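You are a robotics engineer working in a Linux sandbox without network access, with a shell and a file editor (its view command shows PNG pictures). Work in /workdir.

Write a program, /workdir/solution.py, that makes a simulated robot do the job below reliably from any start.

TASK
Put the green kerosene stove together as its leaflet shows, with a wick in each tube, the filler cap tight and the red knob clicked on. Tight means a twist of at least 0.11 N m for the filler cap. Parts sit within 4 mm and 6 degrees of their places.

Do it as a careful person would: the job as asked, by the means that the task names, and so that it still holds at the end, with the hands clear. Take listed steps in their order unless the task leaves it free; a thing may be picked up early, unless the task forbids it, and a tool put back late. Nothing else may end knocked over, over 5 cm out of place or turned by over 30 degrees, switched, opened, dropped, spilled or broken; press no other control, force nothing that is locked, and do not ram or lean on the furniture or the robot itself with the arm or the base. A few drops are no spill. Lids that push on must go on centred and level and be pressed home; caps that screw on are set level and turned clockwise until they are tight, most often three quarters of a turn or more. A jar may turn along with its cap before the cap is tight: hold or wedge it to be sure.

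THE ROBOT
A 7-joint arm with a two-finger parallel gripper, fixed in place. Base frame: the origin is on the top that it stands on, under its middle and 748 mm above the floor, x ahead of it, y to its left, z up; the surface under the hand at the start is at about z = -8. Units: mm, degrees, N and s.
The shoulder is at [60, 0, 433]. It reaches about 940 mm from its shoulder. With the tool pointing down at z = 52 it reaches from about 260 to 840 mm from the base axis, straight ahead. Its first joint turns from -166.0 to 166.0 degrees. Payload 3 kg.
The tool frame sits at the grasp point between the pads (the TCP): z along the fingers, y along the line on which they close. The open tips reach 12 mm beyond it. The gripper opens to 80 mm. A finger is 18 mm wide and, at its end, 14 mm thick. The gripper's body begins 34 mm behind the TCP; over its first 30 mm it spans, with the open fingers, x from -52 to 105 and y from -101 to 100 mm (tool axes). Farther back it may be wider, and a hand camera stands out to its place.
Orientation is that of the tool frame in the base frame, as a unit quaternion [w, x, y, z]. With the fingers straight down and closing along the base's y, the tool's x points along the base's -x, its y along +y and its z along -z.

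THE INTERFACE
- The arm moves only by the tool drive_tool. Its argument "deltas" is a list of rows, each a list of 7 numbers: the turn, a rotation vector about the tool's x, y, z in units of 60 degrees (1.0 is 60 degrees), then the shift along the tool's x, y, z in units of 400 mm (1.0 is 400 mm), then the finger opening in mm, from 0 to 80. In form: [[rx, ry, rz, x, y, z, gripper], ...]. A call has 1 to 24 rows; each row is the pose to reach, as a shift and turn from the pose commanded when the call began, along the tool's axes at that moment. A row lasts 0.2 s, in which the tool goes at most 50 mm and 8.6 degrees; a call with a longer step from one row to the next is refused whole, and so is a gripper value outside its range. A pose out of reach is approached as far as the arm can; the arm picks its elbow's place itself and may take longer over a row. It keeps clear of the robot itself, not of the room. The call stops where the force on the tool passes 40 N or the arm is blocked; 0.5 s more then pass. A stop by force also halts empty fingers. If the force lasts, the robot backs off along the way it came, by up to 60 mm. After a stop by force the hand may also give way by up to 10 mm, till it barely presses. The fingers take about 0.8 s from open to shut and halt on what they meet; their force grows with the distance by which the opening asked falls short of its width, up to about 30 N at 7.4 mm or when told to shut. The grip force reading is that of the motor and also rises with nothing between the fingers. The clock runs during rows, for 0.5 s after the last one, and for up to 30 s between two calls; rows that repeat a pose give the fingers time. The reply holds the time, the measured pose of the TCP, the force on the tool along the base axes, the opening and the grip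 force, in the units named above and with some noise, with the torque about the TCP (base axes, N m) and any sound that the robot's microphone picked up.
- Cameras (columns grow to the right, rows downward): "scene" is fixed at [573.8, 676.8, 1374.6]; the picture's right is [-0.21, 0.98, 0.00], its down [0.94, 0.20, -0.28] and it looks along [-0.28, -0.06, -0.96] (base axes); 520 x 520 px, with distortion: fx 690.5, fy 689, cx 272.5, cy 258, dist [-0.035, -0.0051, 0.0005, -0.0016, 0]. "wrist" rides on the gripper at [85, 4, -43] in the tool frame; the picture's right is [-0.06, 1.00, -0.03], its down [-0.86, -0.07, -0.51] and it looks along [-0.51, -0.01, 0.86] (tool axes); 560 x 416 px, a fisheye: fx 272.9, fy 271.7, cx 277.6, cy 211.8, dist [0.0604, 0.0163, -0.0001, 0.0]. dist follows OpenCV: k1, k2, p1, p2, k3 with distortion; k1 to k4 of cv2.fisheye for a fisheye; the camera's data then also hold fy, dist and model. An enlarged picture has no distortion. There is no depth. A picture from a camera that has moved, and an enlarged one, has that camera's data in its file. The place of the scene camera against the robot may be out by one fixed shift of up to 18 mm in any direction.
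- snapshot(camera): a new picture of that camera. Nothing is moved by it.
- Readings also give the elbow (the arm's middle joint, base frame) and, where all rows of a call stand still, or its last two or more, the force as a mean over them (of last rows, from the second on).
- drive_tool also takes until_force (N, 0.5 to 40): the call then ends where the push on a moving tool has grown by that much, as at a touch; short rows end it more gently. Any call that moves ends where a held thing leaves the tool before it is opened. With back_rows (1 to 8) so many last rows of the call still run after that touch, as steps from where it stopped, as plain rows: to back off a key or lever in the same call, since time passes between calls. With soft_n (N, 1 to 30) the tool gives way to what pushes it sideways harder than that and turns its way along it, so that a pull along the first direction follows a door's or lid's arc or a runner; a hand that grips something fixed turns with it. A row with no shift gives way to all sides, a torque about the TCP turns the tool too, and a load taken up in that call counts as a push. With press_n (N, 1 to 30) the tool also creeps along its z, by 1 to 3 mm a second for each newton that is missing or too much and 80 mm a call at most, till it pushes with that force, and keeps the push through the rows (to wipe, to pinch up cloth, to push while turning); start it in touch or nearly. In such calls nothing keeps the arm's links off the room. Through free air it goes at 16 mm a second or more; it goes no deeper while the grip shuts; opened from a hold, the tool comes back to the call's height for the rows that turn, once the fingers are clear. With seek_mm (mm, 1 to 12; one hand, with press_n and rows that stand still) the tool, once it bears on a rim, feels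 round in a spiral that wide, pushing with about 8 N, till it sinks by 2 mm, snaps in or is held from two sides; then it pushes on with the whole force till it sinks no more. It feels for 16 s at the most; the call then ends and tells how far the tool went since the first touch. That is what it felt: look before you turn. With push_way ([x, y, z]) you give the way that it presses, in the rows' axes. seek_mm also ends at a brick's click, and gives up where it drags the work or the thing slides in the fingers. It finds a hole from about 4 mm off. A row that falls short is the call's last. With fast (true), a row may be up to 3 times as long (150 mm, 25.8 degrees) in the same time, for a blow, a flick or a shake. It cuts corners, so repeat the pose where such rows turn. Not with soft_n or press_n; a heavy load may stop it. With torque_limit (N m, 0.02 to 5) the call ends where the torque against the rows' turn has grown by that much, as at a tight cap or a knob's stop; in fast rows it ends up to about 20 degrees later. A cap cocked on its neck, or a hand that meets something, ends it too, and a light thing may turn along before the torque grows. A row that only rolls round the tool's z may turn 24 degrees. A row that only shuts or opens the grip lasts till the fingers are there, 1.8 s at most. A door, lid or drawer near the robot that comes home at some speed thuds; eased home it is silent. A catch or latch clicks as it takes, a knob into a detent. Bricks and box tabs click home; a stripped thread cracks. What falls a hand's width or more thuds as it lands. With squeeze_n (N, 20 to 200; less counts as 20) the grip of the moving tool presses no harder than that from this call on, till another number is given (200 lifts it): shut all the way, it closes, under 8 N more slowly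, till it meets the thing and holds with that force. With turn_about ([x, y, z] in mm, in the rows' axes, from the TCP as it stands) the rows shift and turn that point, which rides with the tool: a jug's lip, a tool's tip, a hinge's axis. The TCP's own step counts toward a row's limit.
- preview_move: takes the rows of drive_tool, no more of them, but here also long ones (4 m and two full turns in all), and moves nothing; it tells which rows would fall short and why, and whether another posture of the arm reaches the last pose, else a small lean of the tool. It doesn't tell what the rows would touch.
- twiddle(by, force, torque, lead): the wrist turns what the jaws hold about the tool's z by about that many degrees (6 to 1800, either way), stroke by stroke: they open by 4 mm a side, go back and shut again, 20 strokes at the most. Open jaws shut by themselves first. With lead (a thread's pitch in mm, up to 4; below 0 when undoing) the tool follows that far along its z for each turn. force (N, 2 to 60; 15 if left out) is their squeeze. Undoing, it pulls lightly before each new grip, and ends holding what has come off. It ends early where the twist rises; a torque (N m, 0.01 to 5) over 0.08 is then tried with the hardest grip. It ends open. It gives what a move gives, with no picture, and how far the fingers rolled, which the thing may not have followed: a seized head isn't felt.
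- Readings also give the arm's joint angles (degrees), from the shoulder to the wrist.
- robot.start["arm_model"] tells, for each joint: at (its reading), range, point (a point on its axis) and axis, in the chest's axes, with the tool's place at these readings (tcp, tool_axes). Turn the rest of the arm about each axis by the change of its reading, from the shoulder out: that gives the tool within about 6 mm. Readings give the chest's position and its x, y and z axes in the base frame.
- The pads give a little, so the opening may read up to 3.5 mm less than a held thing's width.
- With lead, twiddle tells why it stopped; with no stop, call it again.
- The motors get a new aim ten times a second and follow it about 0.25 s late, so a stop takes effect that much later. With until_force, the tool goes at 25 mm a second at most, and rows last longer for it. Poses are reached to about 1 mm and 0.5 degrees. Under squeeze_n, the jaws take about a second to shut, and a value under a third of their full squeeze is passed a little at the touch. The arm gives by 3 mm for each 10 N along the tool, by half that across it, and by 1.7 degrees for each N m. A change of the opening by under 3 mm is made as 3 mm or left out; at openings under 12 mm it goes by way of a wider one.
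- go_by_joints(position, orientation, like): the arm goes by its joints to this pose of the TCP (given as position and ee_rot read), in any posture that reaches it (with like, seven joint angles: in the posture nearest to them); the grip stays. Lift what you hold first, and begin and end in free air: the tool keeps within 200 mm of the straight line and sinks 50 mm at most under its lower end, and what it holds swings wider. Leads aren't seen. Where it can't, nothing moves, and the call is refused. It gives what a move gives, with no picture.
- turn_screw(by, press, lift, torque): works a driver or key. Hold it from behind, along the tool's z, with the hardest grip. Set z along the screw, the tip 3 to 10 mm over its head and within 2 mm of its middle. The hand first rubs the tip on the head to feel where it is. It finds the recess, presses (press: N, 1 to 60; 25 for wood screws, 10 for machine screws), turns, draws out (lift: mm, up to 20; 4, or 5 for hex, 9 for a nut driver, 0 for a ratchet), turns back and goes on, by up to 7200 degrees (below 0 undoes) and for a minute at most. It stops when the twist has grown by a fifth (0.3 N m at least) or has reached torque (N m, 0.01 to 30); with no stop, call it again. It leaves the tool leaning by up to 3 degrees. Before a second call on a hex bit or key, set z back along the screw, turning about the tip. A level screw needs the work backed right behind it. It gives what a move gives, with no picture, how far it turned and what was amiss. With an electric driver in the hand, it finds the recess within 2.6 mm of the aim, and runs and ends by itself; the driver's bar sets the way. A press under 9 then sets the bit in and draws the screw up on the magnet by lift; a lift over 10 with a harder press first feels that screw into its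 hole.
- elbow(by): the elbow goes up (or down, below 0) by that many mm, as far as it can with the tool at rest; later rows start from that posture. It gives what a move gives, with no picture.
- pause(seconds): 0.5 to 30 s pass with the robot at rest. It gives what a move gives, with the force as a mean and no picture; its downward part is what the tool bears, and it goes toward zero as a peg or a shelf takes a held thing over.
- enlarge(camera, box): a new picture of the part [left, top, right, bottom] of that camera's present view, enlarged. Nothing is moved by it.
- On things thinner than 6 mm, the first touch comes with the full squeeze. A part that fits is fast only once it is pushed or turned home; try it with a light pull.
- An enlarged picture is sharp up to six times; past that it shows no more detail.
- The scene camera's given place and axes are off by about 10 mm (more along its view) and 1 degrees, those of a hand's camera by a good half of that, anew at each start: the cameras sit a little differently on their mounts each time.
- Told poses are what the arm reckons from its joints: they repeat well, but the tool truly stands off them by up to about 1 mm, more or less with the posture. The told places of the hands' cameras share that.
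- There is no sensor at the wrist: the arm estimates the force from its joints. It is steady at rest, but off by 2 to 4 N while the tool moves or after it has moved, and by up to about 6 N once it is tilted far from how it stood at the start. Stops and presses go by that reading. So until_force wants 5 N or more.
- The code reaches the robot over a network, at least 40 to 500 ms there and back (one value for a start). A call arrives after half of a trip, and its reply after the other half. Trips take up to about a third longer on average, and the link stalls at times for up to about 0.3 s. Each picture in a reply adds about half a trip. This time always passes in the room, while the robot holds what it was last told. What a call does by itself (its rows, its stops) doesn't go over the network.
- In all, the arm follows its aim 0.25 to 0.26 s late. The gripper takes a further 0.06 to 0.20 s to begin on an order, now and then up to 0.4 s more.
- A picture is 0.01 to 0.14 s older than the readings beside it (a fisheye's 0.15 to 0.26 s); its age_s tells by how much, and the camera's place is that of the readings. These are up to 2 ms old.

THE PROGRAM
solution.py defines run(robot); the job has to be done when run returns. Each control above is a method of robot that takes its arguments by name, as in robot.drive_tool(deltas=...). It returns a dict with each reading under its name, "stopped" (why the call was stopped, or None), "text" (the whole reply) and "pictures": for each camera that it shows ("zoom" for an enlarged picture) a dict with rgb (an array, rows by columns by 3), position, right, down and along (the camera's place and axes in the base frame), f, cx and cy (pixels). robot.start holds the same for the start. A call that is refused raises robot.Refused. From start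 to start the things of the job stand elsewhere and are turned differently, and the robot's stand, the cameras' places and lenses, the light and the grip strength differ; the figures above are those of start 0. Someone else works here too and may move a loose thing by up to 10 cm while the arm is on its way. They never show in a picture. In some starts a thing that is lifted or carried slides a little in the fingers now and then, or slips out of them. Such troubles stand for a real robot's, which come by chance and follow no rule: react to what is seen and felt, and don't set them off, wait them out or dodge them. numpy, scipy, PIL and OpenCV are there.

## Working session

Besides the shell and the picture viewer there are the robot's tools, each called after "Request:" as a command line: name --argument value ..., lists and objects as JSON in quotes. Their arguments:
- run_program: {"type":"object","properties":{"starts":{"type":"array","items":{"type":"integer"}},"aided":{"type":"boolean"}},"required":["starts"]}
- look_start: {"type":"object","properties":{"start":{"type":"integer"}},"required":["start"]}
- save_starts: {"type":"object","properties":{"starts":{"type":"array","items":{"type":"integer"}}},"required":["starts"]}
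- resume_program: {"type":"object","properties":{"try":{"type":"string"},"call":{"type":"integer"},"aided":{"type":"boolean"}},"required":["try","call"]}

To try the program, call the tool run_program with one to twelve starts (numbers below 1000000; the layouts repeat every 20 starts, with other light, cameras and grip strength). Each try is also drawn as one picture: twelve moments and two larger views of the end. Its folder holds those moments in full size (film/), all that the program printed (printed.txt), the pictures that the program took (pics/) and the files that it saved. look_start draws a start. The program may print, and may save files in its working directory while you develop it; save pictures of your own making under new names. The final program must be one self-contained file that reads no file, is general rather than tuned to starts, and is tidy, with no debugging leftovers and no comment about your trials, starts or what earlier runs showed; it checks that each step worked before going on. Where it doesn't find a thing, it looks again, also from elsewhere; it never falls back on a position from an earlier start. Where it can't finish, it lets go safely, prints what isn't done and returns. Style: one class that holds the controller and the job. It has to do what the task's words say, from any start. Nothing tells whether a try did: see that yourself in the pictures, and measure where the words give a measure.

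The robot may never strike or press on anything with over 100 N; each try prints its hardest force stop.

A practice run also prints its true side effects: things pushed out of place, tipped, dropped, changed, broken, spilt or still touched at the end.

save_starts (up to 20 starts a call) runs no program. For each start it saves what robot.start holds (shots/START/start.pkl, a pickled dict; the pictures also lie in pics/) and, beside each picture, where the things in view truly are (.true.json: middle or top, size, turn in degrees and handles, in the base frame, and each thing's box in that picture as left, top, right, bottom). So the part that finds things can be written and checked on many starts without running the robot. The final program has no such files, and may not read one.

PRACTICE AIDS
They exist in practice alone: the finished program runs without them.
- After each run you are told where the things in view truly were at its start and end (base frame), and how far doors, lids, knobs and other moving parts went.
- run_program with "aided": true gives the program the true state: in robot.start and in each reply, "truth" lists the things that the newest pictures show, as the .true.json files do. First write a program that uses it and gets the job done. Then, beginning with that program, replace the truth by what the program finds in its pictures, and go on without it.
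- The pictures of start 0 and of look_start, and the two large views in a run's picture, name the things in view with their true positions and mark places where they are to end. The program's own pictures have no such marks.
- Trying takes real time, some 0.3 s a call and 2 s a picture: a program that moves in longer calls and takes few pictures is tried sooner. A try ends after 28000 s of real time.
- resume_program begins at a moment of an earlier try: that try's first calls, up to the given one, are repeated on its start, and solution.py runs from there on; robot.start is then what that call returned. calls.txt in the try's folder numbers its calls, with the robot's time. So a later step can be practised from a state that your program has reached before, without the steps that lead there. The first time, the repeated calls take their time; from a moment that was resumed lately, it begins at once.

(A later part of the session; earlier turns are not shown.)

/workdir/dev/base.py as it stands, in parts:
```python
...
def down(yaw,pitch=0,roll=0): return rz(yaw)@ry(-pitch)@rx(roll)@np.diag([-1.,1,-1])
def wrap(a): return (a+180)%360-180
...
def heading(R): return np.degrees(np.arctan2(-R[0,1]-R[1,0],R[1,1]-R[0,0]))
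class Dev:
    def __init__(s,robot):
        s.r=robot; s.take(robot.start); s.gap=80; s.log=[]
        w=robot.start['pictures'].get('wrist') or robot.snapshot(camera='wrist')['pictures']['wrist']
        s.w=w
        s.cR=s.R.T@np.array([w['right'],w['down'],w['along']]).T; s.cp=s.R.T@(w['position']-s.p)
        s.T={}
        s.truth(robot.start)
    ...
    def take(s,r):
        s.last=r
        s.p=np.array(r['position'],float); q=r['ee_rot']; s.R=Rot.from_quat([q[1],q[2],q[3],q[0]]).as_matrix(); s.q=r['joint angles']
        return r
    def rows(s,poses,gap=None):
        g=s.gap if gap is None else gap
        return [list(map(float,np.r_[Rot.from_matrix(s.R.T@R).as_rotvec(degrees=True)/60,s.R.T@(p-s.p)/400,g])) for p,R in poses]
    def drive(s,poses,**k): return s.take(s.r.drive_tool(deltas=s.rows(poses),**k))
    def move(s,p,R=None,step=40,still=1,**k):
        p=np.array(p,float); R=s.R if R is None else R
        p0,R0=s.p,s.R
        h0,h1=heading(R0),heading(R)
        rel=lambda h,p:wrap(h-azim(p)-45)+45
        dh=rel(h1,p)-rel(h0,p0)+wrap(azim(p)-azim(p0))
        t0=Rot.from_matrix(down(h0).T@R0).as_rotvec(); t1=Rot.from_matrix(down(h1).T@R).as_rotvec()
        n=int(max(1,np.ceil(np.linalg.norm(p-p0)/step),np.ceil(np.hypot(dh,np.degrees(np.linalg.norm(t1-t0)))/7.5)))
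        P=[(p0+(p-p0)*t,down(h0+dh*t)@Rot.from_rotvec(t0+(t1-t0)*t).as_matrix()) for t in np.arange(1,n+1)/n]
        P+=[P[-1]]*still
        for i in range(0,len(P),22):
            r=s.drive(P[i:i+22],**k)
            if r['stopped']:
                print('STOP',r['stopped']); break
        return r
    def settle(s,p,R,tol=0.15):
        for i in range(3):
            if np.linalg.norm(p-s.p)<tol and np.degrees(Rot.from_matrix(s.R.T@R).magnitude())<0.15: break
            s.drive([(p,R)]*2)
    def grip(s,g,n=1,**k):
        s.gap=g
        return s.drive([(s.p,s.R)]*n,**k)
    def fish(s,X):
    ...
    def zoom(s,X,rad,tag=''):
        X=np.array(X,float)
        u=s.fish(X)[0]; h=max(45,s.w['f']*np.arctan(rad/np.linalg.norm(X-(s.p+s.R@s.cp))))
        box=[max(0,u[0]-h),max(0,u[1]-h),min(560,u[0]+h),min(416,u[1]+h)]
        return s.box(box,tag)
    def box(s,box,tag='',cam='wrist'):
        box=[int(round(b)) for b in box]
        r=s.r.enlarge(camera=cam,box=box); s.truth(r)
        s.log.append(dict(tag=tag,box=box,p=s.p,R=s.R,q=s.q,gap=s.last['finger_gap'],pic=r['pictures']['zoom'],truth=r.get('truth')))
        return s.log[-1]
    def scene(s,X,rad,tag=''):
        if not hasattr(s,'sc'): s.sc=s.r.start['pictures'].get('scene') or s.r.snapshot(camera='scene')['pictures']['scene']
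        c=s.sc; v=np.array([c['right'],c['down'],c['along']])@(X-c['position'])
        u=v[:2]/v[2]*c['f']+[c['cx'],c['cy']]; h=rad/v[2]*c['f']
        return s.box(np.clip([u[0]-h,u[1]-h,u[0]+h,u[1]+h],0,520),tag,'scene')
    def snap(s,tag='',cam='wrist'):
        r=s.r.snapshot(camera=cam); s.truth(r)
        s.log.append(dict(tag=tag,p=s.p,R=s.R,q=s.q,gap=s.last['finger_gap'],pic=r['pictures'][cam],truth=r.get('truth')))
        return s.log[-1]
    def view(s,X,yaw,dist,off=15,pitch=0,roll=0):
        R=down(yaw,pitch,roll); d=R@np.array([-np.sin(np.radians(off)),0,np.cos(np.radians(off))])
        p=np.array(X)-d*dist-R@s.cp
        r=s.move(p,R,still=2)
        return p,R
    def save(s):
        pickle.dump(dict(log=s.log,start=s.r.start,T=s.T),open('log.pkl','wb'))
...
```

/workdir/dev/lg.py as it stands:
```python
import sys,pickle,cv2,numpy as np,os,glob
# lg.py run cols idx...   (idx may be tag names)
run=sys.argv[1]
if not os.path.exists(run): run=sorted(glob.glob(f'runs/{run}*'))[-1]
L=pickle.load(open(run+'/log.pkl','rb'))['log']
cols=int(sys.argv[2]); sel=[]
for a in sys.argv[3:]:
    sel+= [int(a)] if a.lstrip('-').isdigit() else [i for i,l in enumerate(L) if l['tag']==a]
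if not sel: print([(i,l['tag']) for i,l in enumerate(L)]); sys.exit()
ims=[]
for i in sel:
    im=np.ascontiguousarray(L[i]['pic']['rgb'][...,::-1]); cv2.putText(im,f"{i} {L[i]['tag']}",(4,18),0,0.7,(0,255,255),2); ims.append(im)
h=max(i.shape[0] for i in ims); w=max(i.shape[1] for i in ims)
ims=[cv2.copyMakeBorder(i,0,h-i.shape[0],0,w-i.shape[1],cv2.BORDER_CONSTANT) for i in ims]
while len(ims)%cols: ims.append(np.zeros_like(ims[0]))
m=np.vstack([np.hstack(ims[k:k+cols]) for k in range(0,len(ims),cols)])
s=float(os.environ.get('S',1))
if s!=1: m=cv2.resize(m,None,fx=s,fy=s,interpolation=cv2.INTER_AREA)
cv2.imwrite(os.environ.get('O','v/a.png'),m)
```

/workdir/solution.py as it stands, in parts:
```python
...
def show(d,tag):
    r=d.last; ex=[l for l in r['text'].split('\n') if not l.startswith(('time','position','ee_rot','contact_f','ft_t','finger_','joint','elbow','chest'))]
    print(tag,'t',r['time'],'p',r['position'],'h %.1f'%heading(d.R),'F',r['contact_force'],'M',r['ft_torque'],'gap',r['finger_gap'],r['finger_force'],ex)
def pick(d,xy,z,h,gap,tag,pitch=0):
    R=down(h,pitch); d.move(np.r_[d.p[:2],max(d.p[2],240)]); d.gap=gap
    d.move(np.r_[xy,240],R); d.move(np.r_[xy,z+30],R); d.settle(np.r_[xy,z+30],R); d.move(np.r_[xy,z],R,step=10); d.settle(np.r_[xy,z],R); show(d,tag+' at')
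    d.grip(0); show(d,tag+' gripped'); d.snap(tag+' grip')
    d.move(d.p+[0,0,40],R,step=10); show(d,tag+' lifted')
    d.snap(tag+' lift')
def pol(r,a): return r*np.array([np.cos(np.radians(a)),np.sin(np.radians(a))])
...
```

```bash
cd /workdir; cut -c1-400 runs/004*/printed.txt | head -22; S=0.7 python3 dev/lg.py 004 4 0 1 2 3 4 6 7 8 9 10 11 -1
```

```text
shut t 1.7 p [515.1, 219.4, 346.1] h -0.0 F [0.0, -0.1, 0.0] M [0.01, 0.0, 0.0] gap 0.0 20.5 ['mean force: [-0.01, -0.01, -0.02]']
cap at t 20.5 p [555.4, 128.1, 14.0] h 60.4 F [0.2, -0.5, -0.1] M [0.0, -0.07, -0.09] gap 50.1 0.0 []
cap gripped t 21.7 p [555.3, 128.3, 14.0] h 60.4 F [0.1, -0.4, 0.0] M [-0.01, -0.06, -0.1] gap 26.7 27.8 ['mean force: [0.21, -0.42, -0.05]']
cap lifted t 24.0 p [555.1, 128.0, 53.8] h 59.9 F [0.1, -1.1, -1.1] M [-0.14, -0.08, -0.02] gap 26.7 28.3 []
over neck t 37.0 p [492.3, 312.1, 89.3] h -150.3 F [0.7, -0.8, 0.0] M [0.04, -0.02, -0.17] gap 26.7 27.6 []
STOP stopped in row 14: the force on the tool changed by as much as was asked; the commanded pose now lies on the row's line, as far along as the tool got
on neck t 41.9 p [492.8, 311.7, 76.3] h -150.3 F [2.0, 0.2, 0.5] M [-0.13, 0.0, 0.01] gap 26.7 28.0 ["stopped in row 14: the force on the tool changed by as much as was asked; the commanded pose now lies on the row's line, as far along as the tool got"]
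[{'name': 'filler cap', 'centre': [492.0, 311.0, 64.0], 'size': [28.0, 28.0, 15.0], 'yaw': 167.0, 'tilt': 0, 'foot_top_z': [57.0, 72.0]}]
turned t 45.4 p [492.8, 311.3, 76.1] h 164.4 F [1.0, -1.2, 2.7] M [0.04, -0.23, -0.15] gap 26.7 28.0 []
[{'name': 'filler cap', 'centre': [492.0, 311.0, 64.0], 'size': [28.0, 28.0, 15.0], 'yaw': 122.0, 'tilt': 0, 'foot_top_z': [57.0, 72.0]}]
regrip t 54.8 p [492.4, 311.8, 74.9] h -150.5 F [-0.4, -1.2, -0.1] M [-0.04, -0.1, -0.07] gap 26.9 28.1 ['mean force: [-0.23, -0.99, -0.09]']
turned t 57.5 p [492.6, 311.6, 74.6] h 164.7 F [-1.6, -2.2, 5.6] M [-0.22, -0.02, -0.02] gap 26.9 27.4 []
[{'name': 'filler cap', 'centre': [492.0, 312.0, 64.0], 'size': [28.0, 28.0, 15.0], 'yaw': 77.0, 'tilt': 0, 'foot_top_z': [57.0, 71.0]}]
regrip t 67.4 p [492.8, 310.9, 72.7] h -150.5 F [0.3, -0.4, 1.1] M [0.03, -0.15, 0.06] gap 26.8 27.5 ['mean force: [0.13, 0.05, 0.89]']
turned t 70.1 p [492.8, 310.8, 72.7] h 164.5 F [-1.2, -1.0, 2.6] M [-0.17, -0.12, -0.17] gap 26.7 27.4 []
[{'name': 'filler cap', 'centre': [493.0, 311.0, 64.0], 'size': [28.0, 28.0, 15.0], 'yaw': 31.0, 'tilt': 0, 'foot_top_z': [56.0, 71.0]}]
regrip t 79.8 p [493.4, 310.9, 71.2] h -151.0 F [-0.6, -1.6, -0.7] M [0.14, -0.15, -0.14] gap 27.0 28.2 ['mean force: [-0.42, -1.8, -0.67]']
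turned t 83.3 p [493.4, 310.4, 70.9] h 164.3 F [-1.2, -0.7, 6.0] M [-0.11, 0.07, -0.17] gap 27.0 28.4 []
[{'name': 'filler cap', 'centre': [493.0, 311.0, 63.0], 'size': [28.0, 28.0, 15.0], 'yaw': -13.0, 'tilt': 0, 'foot_top_z': [56.0, 71.0]}]
regrip t 92.9 p [492.5, 311.2, 69.0] h -150.5 F [1.2, -0.9, 0.4] M [-0.06, 0.14, -0.04] gap 26.9 27.5 ['mean force: [0.9, -0.55, 0.41]']
turned t 95.5 p [492.6, 311.3, 68.8] h 164.6 F [-0.8, -2.2, 4.3] M [-0.16, -0.15, -0.21] gap 26.9 28.2 []
[{'name': 'filler cap', 'centre': [493.0, 312.0, 63.0], 'size': [28.0, 28.0, 15.0], 'yaw': -59.0, 'tilt': 0, 'foot_top_z': [56.0, 71.0]}]
```

View /workdir/v/a.png

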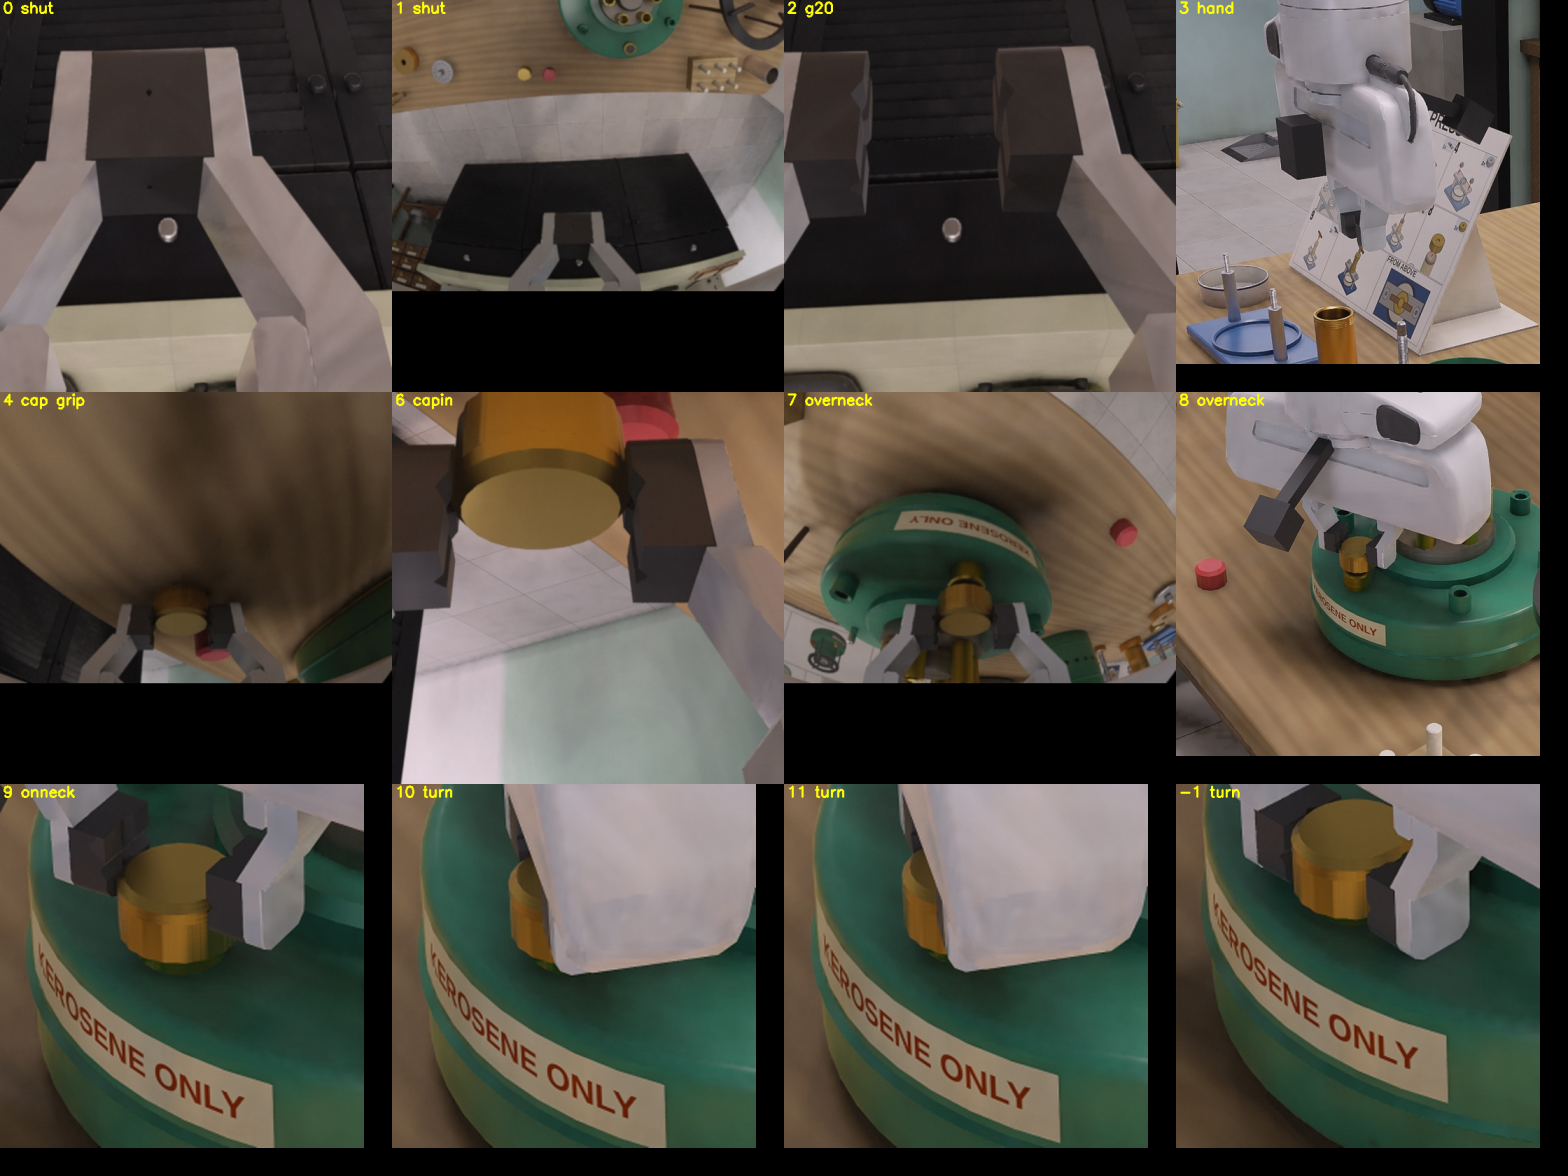

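```bash
cd /workdir; sed -n '1,/^def run/p' dev/e2.py | head -n -1 > dev/h.py; cat > dev/e3.py <<'E'
def run(robot):
    np.set_printoptions(precision=2,suppress=True)
    d=Dev(robot)
    R=down(30); 
    for p in ([520,200,200.],[560,120,150.]):
        p=np.array(p); d.move(p,R)
        e=lambda:np.r_[d.p-p,Rot.from_matrix(d.R@R.T).as_rotvec(degrees=True)]
        print('arr',e())
        for k in range(2): d.take(robot.pause(seconds=.5)); print('pause',e())
        for k in range(2): d.drive([(d.p,d.R)]); print('zero',e())
        for k in range(6): d.drive([(p,R)]); print('corr',e())
    for k in range(8):
        d.take(robot.drive_tool(deltas=[[0,0,0,(.4 if k<4 else -.4)/400,0,0,80]])); print('step',R.T@(d.p-p))
    for k in range(6):
        d.take(robot.drive_tool(deltas=[[0,0,0,0,0,(10 if k<3 else -10)/400,80]])); print('zstep',e(),d.last['contact_force'])
    for lim in (.05,.1,.15,.2):
        o=[]
        for k in range(6):
            h=heading(d.R); sg=(-1)**k
            d.drive([(d.p,down(h-sg*a)) for a in range(5,91,5)],torque_limit=lim); o.append((round(wrap(heading(d.R)-h)),d.last['ft_torque'][2]))
        print(lim,o)
E
cat dev/base.py dev/h.py dev/e3.py > solution.py
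```

```text
(no output)
```

Request:
run_program --starts '[10]' --aided true

```text
start 10: the program ran to its end; ended at 123 s after 60 calls; force stops 0; side effects: none; picture: runs/005_start10/film.png
truly, at the start (base frame, mm): stove tank middle [415.0, 299.0, 49.0], turned 99.0 degrees; stove wick middle [562.0, 485.0, 25.0], turned -165.0 degrees; stove wick middle [524.0, 477.0, 25.0], turned -122.0 degrees; stove wick middle [554.0, 523.0, 25.0], turned 91.0 degrees; stove wick middle [516.0, 515.0, 25.0], turned 4.0 degrees; stove wick middle [547.0, 561.0, 25.0], turned -168.0 degrees; stove wick middle [508.0, 553.0, 25.0], turned -88.0 degrees; inner flame sleeve middle [501.0, 633.0, 34.0], turned 25.0 degrees; outer flame sleeve middle [303.0, 662.0, 41.0], turned 31.0 degrees; flame spreader middle [536.0, -49.0, 8.0], turned -42.0 degrees; heat shield middle [335.0, 24.0, 48.0], turned 9.0 degrees; pot stand middle [364.0, 508.0, 61.0], turned 94.0 degrees; filler cap middle [556.0, 129.0, 2.0], turned 19.0 degrees; wick knob middle [558.0, 177.0, 3.0], turned -103.0 degrees
truly, at the end (base frame, mm): stove tank middle [415.0, 299.0, 49.0], turned 99.0 degrees; stove wick middle [562.0, 485.0, 25.0], turned -165.0 degrees; stove wick middle [524.0, 477.0, 25.0], turned -122.0 degrees; stove wick middle [554.0, 523.0, 25.0], turned 91.0 degrees; stove wick middle [516.0, 515.0, 25.0], turned 4.0 degrees; stove wick middle [547.0, 561.0, 25.0], turned -168.0 degrees; stove wick middle [508.0, 553.0, 25.0], turned -88.0 degrees; inner flame sleeve middle [501.0, 633.0, 34.0], turned 25.0 degrees; outer flame sleeve middle [303.0, 662.0, 41.0], turned 31.0 degrees; flame spreader middle [536.0, -49.0, 8.0], turned -42.0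 degrees; heat shield middle [335.0, 24.0, 48.0], turned 9.0 degrees; pot stand middle [364.0, 508.0, 61.0], turned 94.0 degrees; filler cap middle [556.0, 129.0, 2.0], turned 19.0 degrees; wick knob middle [558.0, 177.0, 3.0], turned -103.0 degrees; barrel lid middle [499.0, -138.0, 5.0], turned 93.0 degrees; plunger middle [339.0, -121.0, 55.0], turned 98.0 degrees
arr [-0.4   0.2  -0.1   0.    0.    0.02]
pause [-0.5  -0.3   0.    0.    0.    0.02]
pause [-0.5  -0.3  -0.1   0.    0.    0.02]
zero [-0.5  -0.3  -0.1   0.    0.    0.02]
zero [-0.5  -0.3  -0.1   0.    0.    0.02]
corr [ 0.    0.7  -0.1   0.    0.    0.02]
corr [ 0.5  -0.3  -0.2   0.    0.    0.02]
corr [ 0.2  -0.7   0.1   0.    0.    0.02]
corr [-0.6   0.1   0.1   0.    0.    0.02]
corr [-0.1   0.6   0.1   0.    0.    0.02]
corr [ 0.9  -0.2   0.1   0.    0.    0.02]
arr [-1.1  -0.8   0.    0.11  0.03  0.02]
pause [-1.2  -0.6   0.2   0.    0.    0.02]
pause [-1.2  -0.6   0.2   0.    0.    0.02]
zero [-1.2  -0.6   0.2   0.    0.    0.02]
zero [-1.2  -0.6   0.2   0.    0.    0.02]
corr [0.4  0.1  0.3  0.   0.   0.02]
corr [0.6  0.3  0.2  0.   0.   0.02]
corr [-0.4  -0.4  -1.2   0.    0.    0.02]
corr [0.1  0.5  0.3  0.   0.   0.02]
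corr [-0.1  -0.5   0.3   0.    0.    0.02]
corr [0.1  0.5  0.3  0.   0.   0.02]
step [-0.42  0.33 -0.3 ]
step [ 0.94  0.77 -0.2 ]
step [ 0.94  0.77 -0.2 ]
step [ 1.51  0.18 -0.4 ]
step [ 1.36  0.44 -0.2 ]
step [ 1.36  0.44 -0.2 ]
step [0.04 0.14 0.  ]
step [ 0.04  0.14 -0.1 ]
zstep [  0.1    0.   -10.     0.08   0.14   0.02] [0.0, -1.1, 0.7]
zstep [  0.3    0.1  -20.2    0.     0.     0.02] [-1.0, -1.3, 0.2]
zstep [  0.4    0.4  -30.2    0.     0.     0.02] [0.3, -0.6, -0.3]
zstep [ -0.5    0.   -20.2    0.     0.     0.02] [0.2, 0.3, -0.4]
zstep [ -0.3    0.6  -10.2    0.     0.     0.02] [0.7, 0.7, 0.0]
zstep [0.2  0.3  0.1  0.   0.   0.02] [0.9, 0.6, -0.2]
0.05 [(-90, -0.09), (6, -0.05), (0, -0.18), (76, -0.16), (-3, -0.11), (8, -0.14)]
0.1 [(-16, 0.02), (27, -0.14), (-29, -0.08), (88, -0.16), (-3, -0.16), (90, -0.16)]
0.15 [(-18, -0.03), (26, -0.09), (-90, -0.07), (14, -0.05), (-90, -0.22), (91, -0.07)]
0.2 [(-90, -0.07), (90, -0.16), (-90, 0.04), (14, -0.09), (-90, -0.24), (90, -0.1)]
```

```bash
cd /workdir; sed -n '26,36p' runs/004*/calls.txt; cat > dev/e4.py <<'E'
def run(robot):
    np.set_printoptions(precision=2,suppress=True)
    d=Dev(robot); s=.926; z0=-5.17; tk=np.array([414.39,298.31]); ty=99.4; d.gap=0
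    n=tk+pol(86*s,ty-90); z=d.p[2]; show(d,'start')
    def tr():
        d.box([200,290,356,416],'c'); return d.T['filler cap'][0]['yaw'],d.T['filler cap'][0]['foot_top_z'],d.T['stove tank'][0]['yaw'],d.T['stove tank'][0]['centre']
    print(tr())
    h=heading(d.R)
    for k in range(2):
        d.drive([(np.r_[n,z-(a+120*k)/360*1.5],down(h-a-120*k)) for a in range(6,121,6)]); show(d,'turn'); print(tr())
    d.grip(38); d.move(np.r_[n,z-1],down(100)); d.grip(0); h=100
    for k in range(16):
        h-=7; d.drive([(np.r_[n,z-1],down(h+3.5))]+[(np.r_[n,z-1],down(h))]*2); show(d,'t'); print(tr())
    d.save()
E
cat dev/base.py dev/h.py dev/e4.py > solution.py
```

```text
26 35.8 s drive_tool
27 37.0 s drive_tool
28 37.4 s snapshot
29 38.0 s enlarge
30 41.9 s drive_tool
31 42.2 s enlarge
32 45.4 s drive_tool
33 45.8 s enlarge
34 47.1 s drive_tool
35 49.6 s drive_tool
36 50.8 s drive_tool
```

Request:
resume_program --try "004_start10" --call 30 --aided true

```text
start 10: the program ran to its end; ended at 94 s after 41 calls; force stops 0; side effects: kero cap is still touched; picture: runs/006_start10/film.png
truly, at the start (base frame, mm): stove tank middle [415.0, 299.0, 49.0], turned 99.0 degrees; stove wick middle [562.0, 485.0, 25.0], turned -165.0 degrees; stove wick middle [524.0, 477.0, 25.0], turned -122.0 degrees; stove wick middle [554.0, 523.0, 25.0], turned 91.0 degrees; stove wick middle [516.0, 515.0, 25.0], turned 4.0 degrees; stove wick middle [547.0, 561.0, 25.0], turned -168.0 degrees; stove wick middle [508.0, 553.0, 25.0], turned -88.0 degrees; inner flame sleeve middle [501.0, 633.0, 34.0], turned 25.0 degrees; outer flame sleeve middle [303.0, 662.0, 41.0], turned 31.0 degrees; flame spreader middle [536.0, -49.0, 8.0], turned -42.0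 degrees; heat shield middle [335.0, 24.0, 48.0], turned 9.0 degrees; pot stand middle [364.0, 508.0, 61.0], turned 94.0 degrees; filler cap middle [556.0, 129.0, 2.0], turned 19.0 degrees; wick knob middle [558.0, 177.0, 3.0], turned -103.0 degrees
truly, at the end (base frame, mm): stove tank middle [415.0, 298.0, 49.0], turned 99.0 degrees; stove wick middle [562.0, 485.0, 25.0], turned -165.0 degrees; stove wick middle [524.0, 477.0, 25.0], turned -122.0 degrees; stove wick middle [554.0, 523.0, 25.0], turned 91.0 degrees; stove wick middle [516.0, 515.0, 25.0], turned 4.0 degrees; stove wick middle [547.0, 561.0, 25.0], turned -168.0 degrees; stove wick middle [508.0, 553.0, 25.0], turned -88.0 degrees; inner flame sleeve middle [501.0, 633.0, 34.0], turned 25.0 degrees; outer flame sleeve middle [303.0, 662.0, 41.0], turned 31.0 degrees; flame spreader middle [536.0, -49.0, 8.0], turned -42.0 degrees; heat shield middle [335.0, 24.0, 48.0], turned 9.0 degrees; pot stand middle [364.0, 508.0, 61.0], turned 94.0 degrees; filler cap middle [494.0, 311.0, 63.0], turned -178.0 degrees; wick knob middle [558.0, 177.0, 3.0], turned -103.0 degrees; wick holder middle [535.0, 519.0, 7.0], turned 101.0 degrees; stove leaflet middle [122.0, 418.0, 125.0], turned 94.0 degrees
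0.4] M [-0.02, 0.02, -0.08] gap 26.7 27.6 []
(-73.0, [56.0, 71.0], 100.0, [415.0, 299.0, 49.0])
t t 62.5 p [493.0, 311.5, 75.4] h 93.1 F [0.2, 0.0, 0.6] M [0.01, -0.13, -0.1] gap 26.5 27.8 []
(-79.0, [56.0, 71.0], 100.0, [414.0, 299.0, 49.0])
t t 64.6 p [492.9, 311.5, 75.4] h 85.8 F [-0.6, -0.6, 0.1] M [-0.01, -0.09, -0.13] gap 26.5 28.1 []
(-86.0, [56.0, 71.0], 100.0, [414.0, 299.0, 49.0])
t t 66.6 p [492.9, 311.5, 75.4] h 79.1 F [-3.0, 1.1, 1.0] M [0.0, -0.26, -0.25] gap 26.5 27.9 []
(-93.0, [56.0, 70.0], 100.0, [414.0, 299.0, 49.0])
t t 69.3 p [492.9, 310.1, 75.5] h 72.0 F [0.1, -0.4, 0.2] M [-0.23, 0.11, -0.11] gap 26.5 28.0 []
(-100.0, [56.0, 70.0], 99.0, [415.0, 298.0, 49.0])
t t 71.2 p [493.1, 311.3, 75.5] h 65.3 F [1.4, -2.8, -1.0] M [-0.08, -0.16, -0.28] gap 26.5 28.0 []
(-106.0, [56.0, 70.0], 100.0, [415.0, 299.0, 49.0])
t t 73.2 p [493.0, 311.5, 75.5] h 58.0 F [1.1, -0.3, -0.4] M [-0.19, 0.09, -0.06] gap 26.4 28.3 []
(-113.0, [56.0, 70.0], 100.0, [415.0, 299.0, 49.0])
t t 75.2 p [493.0, 311.2, 75.5] h 50.7 F [0.6, -0.1, -2.1] M [-0.18, -0.21, -0.19] gap 26.4 27.7 []
(-120.0, [56.0, 70.0], 100.0, [415.0, 299.0, 49.0])
t t 77.1 p [492.9, 311.4, 75.5] h 44.0 F [1.1, -0.1, -3.1] M [-0.3, -0.21, -0.22] gap 26.4 27.7 []
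(-127.0, [55.0, 70.0], 100.0, [415.0, 299.0, 49.0])
t t 79.0 p [493.0, 311.8, 75.5] h 37.1 F [-1.6, -1.8, 1.0] M [-0.02, -0.01, 0.07] gap 26.4 28.0 []
(-133.0, [55.0, 70.0], 100.0, [415.0, 299.0, 49.0])
t t 81.0 p [493.5, 311.2, 75.6] h 30.0 F [-1.0, 0.5, 0.1] M [-0.15, -0.25, -0.21] gap 26.3 28.2 []
(-138.0, [55.0, 70.0], 99.0, [415.0, 299.0, 49.0])
t t 83.0 p [493.4, 311.2, 75.6] h 23.2 F [2.2, 1.9, -0.4] M [-0.02, -0.15, -0.25] gap 26.1 27.6 []
(-144.0, [55.0, 70.0], 99.0, [415.0, 299.0, 49.0])
t t 84.9 p [493.2, 311.4, 75.6] h 15.7 F [2.5, -1.6, -0.4] M [-0.07, -0.19, -0.11] gap 26.1 27.8 []
(-151.0, [55.0, 70.0], 99.0, [415.0, 299.0, 49.0])
t t 86.9 p [492.6, 311.4, 75.6] h 8.8 F [3.0, -1.0, -0.5] M [-0.15, -0.15, -0.1] gap 26.1 28.1 []
(-158.0, [55.0, 70.0], 99.0, [415.0, 299.0, 49.0])
t t 88.8 p [492.6, 311.5, 75.6] h 2.2 F [0.6, -0.6, -0.6] M [-0.12, -0.32, -0.15] gap 26.1 28.1 []
(-164.0, [55.0, 70.0], 99.0, [415.0, 299.0, 49.0])
t t 90.8 p [492.6, 311.6, 75.6] h -5.0 F [0.1, 0.4, -0.2] M [-0.11, -0.11, -0.21] gap 26.1 27.8 []
(-171.0, [55.0, 70.0], 99.0, [415.0, 299.0, 49.0])
t t 92.8 p [492.6, 310.9, 75.6] h -11.9 F [-1.8, 0.6, -1.3] M [-0.18, -0.08, -0.23] gap 26.0 28.4 []
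(-178.0, [55.0, 70.0], 99.0, [415.0, 298.0, 49.0])
```

```bash
cd /workdir; head -8 runs/006*/printed.txt | cut -c1-200
```

```text
start t 41.9 p [492.9, 311.6, 76.5] h -150.3 F [2.0, 0.2, 0.5] M [-0.13, 0.0, 0.01] gap 26.7 29.0 ["stopped in row 14: the force on the tool changed by as much as was asked; the commanded pose now lie
(167.0, [57.0, 72.0], 99.0, [414.0, 298.0, 49.0])
turn t 47.7 p [492.6, 310.6, 76.0] h 89.6 F [-3.1, -3.1, 1.0] M [-0.01, -0.24, -0.19] gap 26.7 27.8 []
(47.0, [56.0, 71.0], 99.0, [414.0, 298.0, 49.0])
turn t 53.1 p [492.8, 312.3, 75.3] h -30.4 F [0.1, 0.1, -0.4] M [-0.02, 0.02, -0.08] gap 26.7 27.6 []
(-73.0, [56.0, 71.0], 100.0, [415.0, 299.0, 49.0])
t t 62.5 p [493.0, 311.5, 75.4] h 93.1 F [0.2, 0.0, 0.6] M [0.01, -0.13, -0.1] gap 26.5 27.8 []
(-79.0, [56.0, 71.0], 100.0, [414.0, 299.0, 49.0])
```

```bash
cd /workdir; tail -3 runs/006*/calls.txt; cat > dev/e4.py <<'E'
def run(robot):
    np.set_printoptions(precision=2,suppress=True)
    d=Dev(robot); s=.926; z0=-5.17; tk=np.array([414.39,298.31]); ty=99.4; d.gap=0
    n=tk+pol(86*s,ty-90); z=76.3
    def tr():
        d.box([200,290,356,416],'c'); r=d.last
        return round(heading(d.R)),r['ft_torque'][2],r['finger_gap'],r['contact_force'][2],d.T['filler cap'][0]['yaw'],d.T['filler cap'][0]['foot_top_z'][1],d.T['stove tank'][0]['yaw'],d.T['stove tank'][0]['centre'][:2],r.get('sound','')
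    for j in range(2):
      d.grip(38); d.move(np.r_[n,z-1],down(130)); d.grip(0); h=130
      for k in range(14):
        h-=14; d.drive([(np.r_[n,z-1],down(h+7))]+[(np.r_[n,z-1],down(h))]*2); print(*tr())
    print(d.last['text'])
    d.save()
E
cat dev/base.py dev/h.py dev/e4.py > solution.py
```

```text
69 91.2 s enlarge
70 92.8 s drive_tool
71 93.2 s enlarge
```

Request:
resume_program --try "006_start10" --call 70 --aided true

```text
start 10: the program ran to its end; ended at 170 s after 64 calls; force stops 0; side effects: kero cap is still touched; picture: runs/007_start10/film.png
truly, at the start (base frame, mm): stove tank middle [415.0, 299.0, 49.0], turned 99.0 degrees; stove wick middle [562.0, 485.0, 25.0], turned -165.0 degrees; stove wick middle [524.0, 477.0, 25.0], turned -122.0 degrees; stove wick middle [554.0, 523.0, 25.0], turned 91.0 degrees; stove wick middle [516.0, 515.0, 25.0], turned 4.0 degrees; stove wick middle [547.0, 561.0, 25.0], turned -168.0 degrees; stove wick middle [508.0, 553.0, 25.0], turned -88.0 degrees; inner flame sleeve middle [501.0, 633.0, 34.0], turned 25.0 degrees; outer flame sleeve middle [303.0, 662.0, 41.0], turned 31.0 degrees; flame spreader middle [536.0, -49.0, 8.0], turned -42.0 degrees; heat shield middle [335.0, 24.0, 48.0], turned 9.0 degrees; pot stand middle [364.0, 508.0, 61.0], turned 94.0 degrees; filler cap middle [556.0, 129.0, 2.0], turned 19.0 degrees; wick knob middle [558.0, 177.0, 3.0], turned -103.0 degrees
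truly, at the end (base frame, mm): stove tank middle [414.0, 300.0, 49.0], turned 99.0 degrees; stove wick middle [562.0, 485.0, 25.0], turned -165.0 degrees; stove wick middle [524.0, 477.0, 25.0], turned -122.0 degrees; stove wick middle [554.0, 523.0, 25.0], turned 91.0 degrees; stove wick middle [516.0, 515.0, 25.0], turned 4.0 degrees; stove wick middle [547.0, 561.0, 25.0], turned -168.0 degrees; stove wick middle [508.0, 553.0, 25.0], turned -88.0 degrees; inner flame sleeve middle [501.0, 633.0, 34.0], turned 25.0 degrees; outer flame sleeve middle [303.0, 662.0, 41.0], turned 31.0 degrees; flame spreader middle [536.0, -49.0, 8.0], turned -42.0 degrees; heat shield middle [335.0, 24.0, 48.0], turned 9.0 degrees; pot stand middle [364.0, 508.0, 61.0], turned 94.0 degrees; filler cap middle [493.0, 312.0, 61.0], turned -129.0 degrees; wick knob middle [558.0, 177.0, 3.0], turned -103.0 degrees; wick holder middle [535.0, 519.0, 7.0], turned 101.0 degrees; stove leaflet middle [122.0, 418.0, 125.0], turned 94.0 degrees
116 -0.16 26.5 -2.1 168.0 70.0 99.0 [415.0, 298.0] 
102 -0.11 26.5 -2.5 154.0 70.0 99.0 [415.0, 298.0] 
88 0.0 26.5 -3.0 140.0 71.0 99.0 [414.0, 298.0] 
74 -0.22 26.5 -4.1 126.0 70.0 99.0 [414.0, 298.0] 
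60 -0.11 26.5 -4.0 112.0 70.0 99.0 [414.0, 298.0] 
46 -0.07 26.5 -3.9 98.0 70.0 99.0 [414.0, 298.0] 
32 -0.23 26.5 -3.5 84.0 70.0 99.0 [414.0, 298.0] 
18 -0.1 26.5 -4.0 70.0 70.0 99.0 [414.0, 298.0] 
4 -0.14 26.5 -3.3 56.0 69.0 99.0 [413.0, 298.0] 
-10 0.06 26.5 -3.7 42.0 70.0 99.0 [413.0, 299.0] 
-24 -0.02 26.5 -4.4 28.0 70.0 99.0 [414.0, 299.0] 
-38 -0.12 26.5 -5.2 14.0 70.0 99.0 [414.0, 299.0] 
-52 -0.08 26.5 -5.1 0.0 70.0 100.0 [415.0, 299.0] 
-66 -0.13 26.5 -3.8 -14.0 70.0 99.0 [414.0, 299.0] 
116 -0.06 26.5 -0.5 -28.0 69.0 99.0 [414.0, 299.0] 
102 -0.05 26.5 0.1 -42.0 69.0 99.0 [414.0, 299.0] 
88 -0.15 26.5 -0.2 -56.0 69.0 99.0 [414.0, 299.0] 
74 -0.01 26.5 0.3 -70.0 69.0 99.0 [414.0, 299.0] 
60 0.03 26.5 -0.3 -84.0 69.0 99.0 [414.0, 299.0] 
46 0.06 26.5 0.4 -98.0 69.0 99.0 [414.0, 299.0] 
32 -0.05 26.5 -0.7 -112.0 69.0 99.0 [413.0, 299.0] 
18 -0.1 26.5 -2.3 -126.0 68.0 99.0 [413.0, 299.0] 
4 0.07 25.7 -0.5 -128.0 68.0 99.0 [413.0, 299.0] 
-10 0.0 26.3 0.6 -128.0 68.0 99.0 [413.0, 299.0] 
-24 0.17 25.7 3.4 -128.0 68.0 99.0 [413.0, 299.0] 
-38 0.15 26.4 7.1 -128.0 68.0 99.0 [413.0, 299.0] 
-52 0.13 25.7 9.6 -128.0 68.0 99.0 [413.0, 299.0] 
-66 0.09 26.3 7.3 -129.0 68.0 99.0 [414.0, 300.0] 
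time: 169.2
position: [492.7, 311.9, 75.2]
ee_rot: [0.001, 0.545, 0.839, -0.002]
contact_force: [-4.0, -1.9, 7.3]
ft_torque: [-0.05, 0.12, 0.09]
finger_gap: 26.3
finger_force: 27.5
joint angles: [66.0, 43.5, -25.0, 122.4, 45.8, 23.7, 70.0]
elbow: [202.1, 234.0, 610.9]
joints allow a turn about the tool's z of: [60.0, -350.0]
chest position: [-0.1, -0.1, 433.0]
chest axes: [[1.0, 0.0, 0.0001], [0.0, 1.0, 0.0001], [-0.0001, -0.0001, 1.0]]
```

```bash
cd /workdir
python3 - <<'E'
s=open('dev/base.py').read()
s=s.replace("s.r=robot; s.take(robot.start);","s.r=robot; s.take(robot.start); s.ap,s.aR=s.p,s.R;")
s=s.replace("Rot.from_matrix(s.R.T@R).as_rotvec(degrees=True)/60,s.R.T@(p-s.p)/400","Rot.from_matrix(s.aR.T@R).as_rotvec(degrees=True)/60,s.aR.T@(p-s.ap)/400")
s=s.replace("    def drive(s,poses,**k): return s.take(s.r.drive_tool(deltas=s.rows(poses),**k))",
"""    def drive(s,poses,al=.35,**k):
        r=s.take(s.r.drive_tool(deltas=s.rows(poses),**k)); p,R=poses[-1]
        if r['stopped'] or 'press_n' in k or np.linalg.norm(p-s.p)>12: al=1
        s.ap=p+al*(s.p-p); s.aR=Rot.from_rotvec(al*Rot.from_matrix(s.R@R.T).as_rotvec()).as_matrix()@R
        return r""")
s=s.replace("p0,R0=s.p,s.R","p0,R0=s.ap,s.aR").replace("R=s.R if R is None","R=s.aR if R is None").replace("tol=0.15","tol=0.5").replace("<0.15: break","<0.4: break").replace("s.drive([(s.p,s.R)]*n,**k)","s.drive([(s.ap,s.aR)]*n,al=0,**k)").replace("print('STOP',r['stopped']); break","break")
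open('dev/base.py','w').write(s)
s=open('dev/h.py').read()
s=s.replace("r['finger_force'],ex)","r['finger_force'],[e[:170] if 'row' not in e else e[:40] for e in ex if not e.startswith('mean')])")
open('dev/h.py','w').write(s)
E
cat > dev/e5.py <<'E'
def run(robot):
    np.set_printoptions(precision=2,suppress=True)
    d=Dev(robot); s=.926; z0=-5.17; tk=np.array([413.6,299.3]); ty=99.0; d.gap=0
    n=tk+pol(86*s,ty-90); z=67
    def tr():
        d.box([200,290,356,416],'c'); r=d.last
        return round(heading(d.R)),r['ft_torque'][2],r['finger_gap'],r['contact_force'][2],d.T['filler cap'][0]['yaw'],d.T['filler cap'][0]['foot_top_z'][1],d.T['stove tank'][0]['yaw'],d.T['stove tank'][0]['centre'][:2],r.get('sound','')
    d.grip(38); d.move(np.r_[n,76],down(25)); d.move(np.r_[n,z],down(25),step=5); show(d,'deep'); d.grip(0); h=25
    for k in range(7):
        h-=5; d.drive([(np.r_[n,z],down(h))]*2); print(*tr())
    d.grip(40); d.move(np.r_[n,150])
    d.view(np.r_[tk,80],40,220,20); d.zoom(np.r_[tk,70],100,'tank')
    pick(d,[558.05,176.2],z0+12+7,100,50,'knob'); d.box([200,280,356,416],'knobin')
    n=tk+pol(86.7*s,ty+30); R=down(100)
    d.move(np.r_[d.p[:2],160]); d.move(np.r_[n,160],R); p=np.r_[n,z0+78*s+19+5]; d.move(p,R); d.settle(p,R); show(d,'over'); d.scene(d.p,130,'over')
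    d.move(p-[0,0,25],R,step=1.5,until_force=6); show(d,'on'); d.box([200,280,356,416],'knobon'); print(d.T['wick knob'])
    for f in (8,14,20,28):
        d.drive([(d.ap,d.aR)]*8,press_n=f); show(d,'press'); d.box([200,280,356,416],'knobon'); print(d.T['wick knob'])
    d.grip(40); d.move(d.p+[0,0,60])
    d.save()
E
cat dev/base.py dev/h.py dev/e5.py > solution.py; tail -2 runs/007*/calls.txt
```

```text
133 169.2 s drive_tool
134 169.5 s enlarge
```

Request:
resume_program --try "007_start10" --call 132 --aided true

```text
start 10: the program ran to its end; ended at 238 s after 53 calls; force stops 0; side effects: none; picture: runs/008_start10/film.png
truly, at the start (base frame, mm): stove tank middle [415.0, 299.0, 49.0], turned 99.0 degrees; stove wick middle [562.0, 485.0, 25.0], turned -165.0 degrees; stove wick middle [524.0, 477.0, 25.0], turned -122.0 degrees; stove wick middle [554.0, 523.0, 25.0], turned 91.0 degrees; stove wick middle [516.0, 515.0, 25.0], turned 4.0 degrees; stove wick middle [547.0, 561.0, 25.0], turned -168.0 degrees; stove wick middle [508.0, 553.0, 25.0], turned -88.0 degrees; inner flame sleeve middle [501.0, 633.0, 34.0], turned 25.0 degrees; outer flame sleeve middle [303.0, 662.0, 41.0], turned 31.0 degrees; flame spreader middle [536.0, -49.0, 8.0], turned -42.0 degrees; heat shield middle [335.0, 24.0, 48.0], turned 9.0 degrees; pot stand middle [364.0, 508.0, 61.0], turned 94.0 degrees; filler cap middle [556.0, 129.0, 2.0], turned 19.0 degrees; wick knob middle [558.0, 177.0, 3.0], turned -103.0 degrees
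truly, at the end (base frame, mm): stove tank middle [412.0, 301.0, 49.0], turned 98.0 degrees; stove wick middle [562.0, 485.0, 25.0], turned -165.0 degrees; stove wick middle [524.0, 477.0, 25.0], turned -122.0 degrees; stove wick middle [554.0, 523.0, 25.0], turned 91.0 degrees; stove wick middle [516.0, 515.0, 25.0], turned 4.0 degrees; stove wick middle [547.0, 561.0, 25.0], turned -168.0 degrees; stove wick middle [508.0, 553.0, 25.0], turned -88.0 degrees; inner flame sleeve middle [501.0, 633.0, 34.0], turned 25.0 degrees; outer flame sleeve middle [303.0, 662.0, 41.0], turned 31.0 degrees; flame spreader middle [536.0, -49.0, 8.0], turned -42.0 degrees; heat shield middle [335.0, 24.0, 48.0], turned 9.0 degrees; pot stand middle [364.0, 508.0, 61.0], turned 94.0 degrees; filler cap middle [491.0, 312.0, 61.0], turned -129.0 degrees; wick knob middle [363.0, 364.0, 65.0], turned -98.0 degrees; stove leaflet middle [122.0, 418.0, 125.0], turned 94.0 degrees; wick holder middle [535.0, 519.0, 7.0], turned 101.0 degrees
deep t 175.3 p [492.4, 312.0, 64.6] h 25.0 F [0.3, -0.9, 1.0] M [0.03, 0.06, -0.19] gap 37.7 0.0 []
20 0.18 26.5 0.7 -129.0 68.0 99.0 [413.0, 299.0] 
15 0.31 26.7 -1.1 -129.0 68.0 98.0 [413.0, 299.0] 
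10 0.02 27.0 -3.6 -130.0 70.0 98.0 [412.0, 301.0] 
5 -0.09 27.0 -3.6 -130.0 70.0 98.0 [412.0, 301.0] 
0 0.12 27.0 -3.9 -130.0 70.0 97.0 [413.0, 301.0] 
-5 -0.06 26.8 -3.6 -130.0 69.0 98.0 [413.0, 302.0] 
-10 -0.02 26.7 -7.0 -130.0 69.0 98.0 [413.0, 301.0] 
knob at t 207.6 p [557.9, 176.0, 14.1] h 99.9 F [1.0, -0.3, 0.4] M [-0.07, -0.03, -0.11] gap 49.7 0.0 []
knob gripped t 209.0 p [557.9, 176.0, 14.2] h 99.9 F [1.0, -0.3, 0.4] M [-0.08, -0.01, -0.12] gap 23.5 27.9 []
knob lifted t 211.5 p [557.9, 176.7, 54.3] h 99.9 F [-0.2, -0.3, 0.0] M [-0.14, -0.12, -0.12] gap 23.5 27.9 []
over t 219.3 p [363.1, 361.7, 91.4] h 100.3 F [-0.1, -1.2, -0.8] M [-0.08, -0.04, -0.22] gap 23.5 28.2 []
on t 222.2 p [362.6, 361.2, 86.2] h 100.3 F [-0.5, -1.2, -0.1] M [-0.16, -0.25, -0.17] gap 23.5 28.4 ['stopped in row 5: the force on the tool ']
[{'name': 'wick knob', 'centre': [363.0, 362.0, 75.0], 'size': [25.0, 25.0, 17.0], 'yaw': -102.0, 'tilt': 0, 'foot_top_z': [67.0, 84.0]}]
press t 225.2 p [363.5, 362.7, 78.7] h 99.8 F [-1.5, 0.4, 7.8] M [-0.06, -0.27, -0.09] gap 23.4 28.3 []
[{'name': 'wick knob', 'centre': [363.0, 364.0, 68.0], 'size': [25.0, 25.0, 17.0], 'yaw': -101.0, 'tilt': 11, 'foot_top_z': [57.0, 79.0]}]
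press t 228.2 p [363.7, 363.8, 75.7] h 99.8 F [-1.7, 0.2, 14.8] M [0.01, -0.3, 0.12] gap 23.5 27.9 []
[{'name': 'wick knob', 'centre': [364.0, 365.0, 66.0], 'size': [25.0, 25.0, 17.0], 'yaw': -99.0, 'tilt': 1, 'foot_top_z': [57.0, 74.0]}]
press t 231.1 p [363.2, 363.9, 73.9] h 99.9 F [-4.5, -0.2, 17.7] M [0.0, -0.17, -0.08] gap 23.3 28.2 ['heard: snap']
[{'name': 'wick knob', 'centre': [363.0, 365.0, 65.0], 'size': [25.0, 25.0, 17.0], 'yaw': -98.0, 'tilt': 0, 'foot_top_z': [56.0, 73.0]}]
press t 234.1 p [363.2, 363.9, 73.8] h 99.8 F [-7.3, -3.4, 29.0] M [-0.02, -0.12, -0.09] gap 23.3 27.6 []
[{'name': 'wick knob', 'centre': [363.0, 365.0, 65.0], 'size': [25.0, 25.0, 17.0], 'yaw': -98.0, 'tilt': 0, 'foot_top_z': [56.0, 73.0]}]
```

```bash
cd /workdir
cat > dev/e6.py <<'E'
def run(robot):
    np.set_printoptions(precision=2,suppress=True)
    d=Dev(robot); s=.926; z0=-5.17; tk=np.array([412.0,301.0]); ty=98.0; d.gap=40
    def tr(n): return [(t['centre'],t['tilt'],t['foot_top_z'],t['yaw']) for t in d.T[n]]
    def put(xy,zend,above,R,gap,tag,name,f=6,over=3):
        d.move(np.r_[d.ap[:2],max(zend+above+15,220)]); d.move(np.r_[xy,d.ap[2]],R); p=np.r_[xy,zend+above]; d.move(p,R); d.settle(p,R); d.snap(tag+' over'); print(tr(name)[:1])
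        d.move(np.r_[xy,zend-over],R,step=3,until_force=f); show(d,tag+' on %.1f'%zend); d.scene(d.p-[0,0,20],90,tag+' on')
        d.grip(gap,n=3); show(d,'open'); d.move(d.ap+[0,0,40],step=15)
    for k,w in enumerate([(561.5,484.5),(523.7,477),(554,522.6),(516,515),(546.5,560.7),(508.3,553)]):
        pick(d,w,z0+55-15+12,100,24,'wick') if k==0 else (d.move(np.r_[d.ap[:2],200]),d.move(np.r_[w,200],down(100)),d.move(np.r_[w,z0+52]),d.settle(np.r_[w,z0+52],down(100)),d.grip(0),d.move(d.ap+[0,0,40],step=15))
        d.box([220,230,340,400],'wickin')
        put(tk+pol(34.43*s,ty+60*k),z0+52+(83.5-5.5)*s,36,down(ty-30 if k%3 else ty-90),20,'wick','stove wick')
    d.view(np.r_[tk,80],40,240,20); d.zoom(np.r_[tk,70],100,'tank'); print(tr('stove wick'),tr('stove tank'))
    pick(d,(500.9,632.6),z0+78.3-18+12,100,70,'inner')
    put(tk,z0+72.3+83.5*s,60,down(60),60,'inner','inner flame sleeve')
    pick(d,(536.05,-49.65),z0+13+12,0,40,'spreader')
    put(tk,z0+25+(83.5+84.6-9)*s,14,down(30),30,'spreader','flame spreader')
    h=100; pick(d,np.array([304.1,662])+pol(43.6,h-90),z0+92.5-10+12,h,24,'outer')
    d.move(np.r_[d.ap[:2],290]); h=60
    put(tk+pol(43.6,h-90),z0+94.5+71.5*s,115,down(h),6,'outer','outer flame sleeve'); d.snap(); print(tr('outer flame sleeve'),tr('flame spreader'),tr('inner flame sleeve'))
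    h=0; pick(d,np.array([334.4,23.6])+pol(58.3,h-90),z0+106-10+12,h,24,'shield')
    d.move(np.r_[d.ap[:2],300]); h=40
    put(tk+pol(58.3,h-90),z0+108+60*s+8,115,down(h),8,'shield','heat shield',over=0); d.snap(); print(tr('heat shield'),tr('outer flame sleeve'))
    h=34; pick(d,np.array([364.1,508.2])+pol(79.7,h-90),z0+112-4+12,h,44,'stand'); d.scene(d.p-[0,0,40],160,'stand lift'); print(tr('pot stand'))
    d.move(np.r_[d.ap[:2],310]); h=38
    put(tk+pol(79.7,h-90),z0+120+60*s,22,down(h),30,'stand','pot stand'); d.snap(); print(tr('pot stand'),tr('stove tank'))
    d.scene(np.r_[tk,100],140,'end')
    d.save()
E
cat dev/base.py dev/h.py dev/e6.py > solution.py; tail -2 runs/008*/calls.txt
```

```text
184 236.7 s drive_tool
185 238.1 s drive_tool
```

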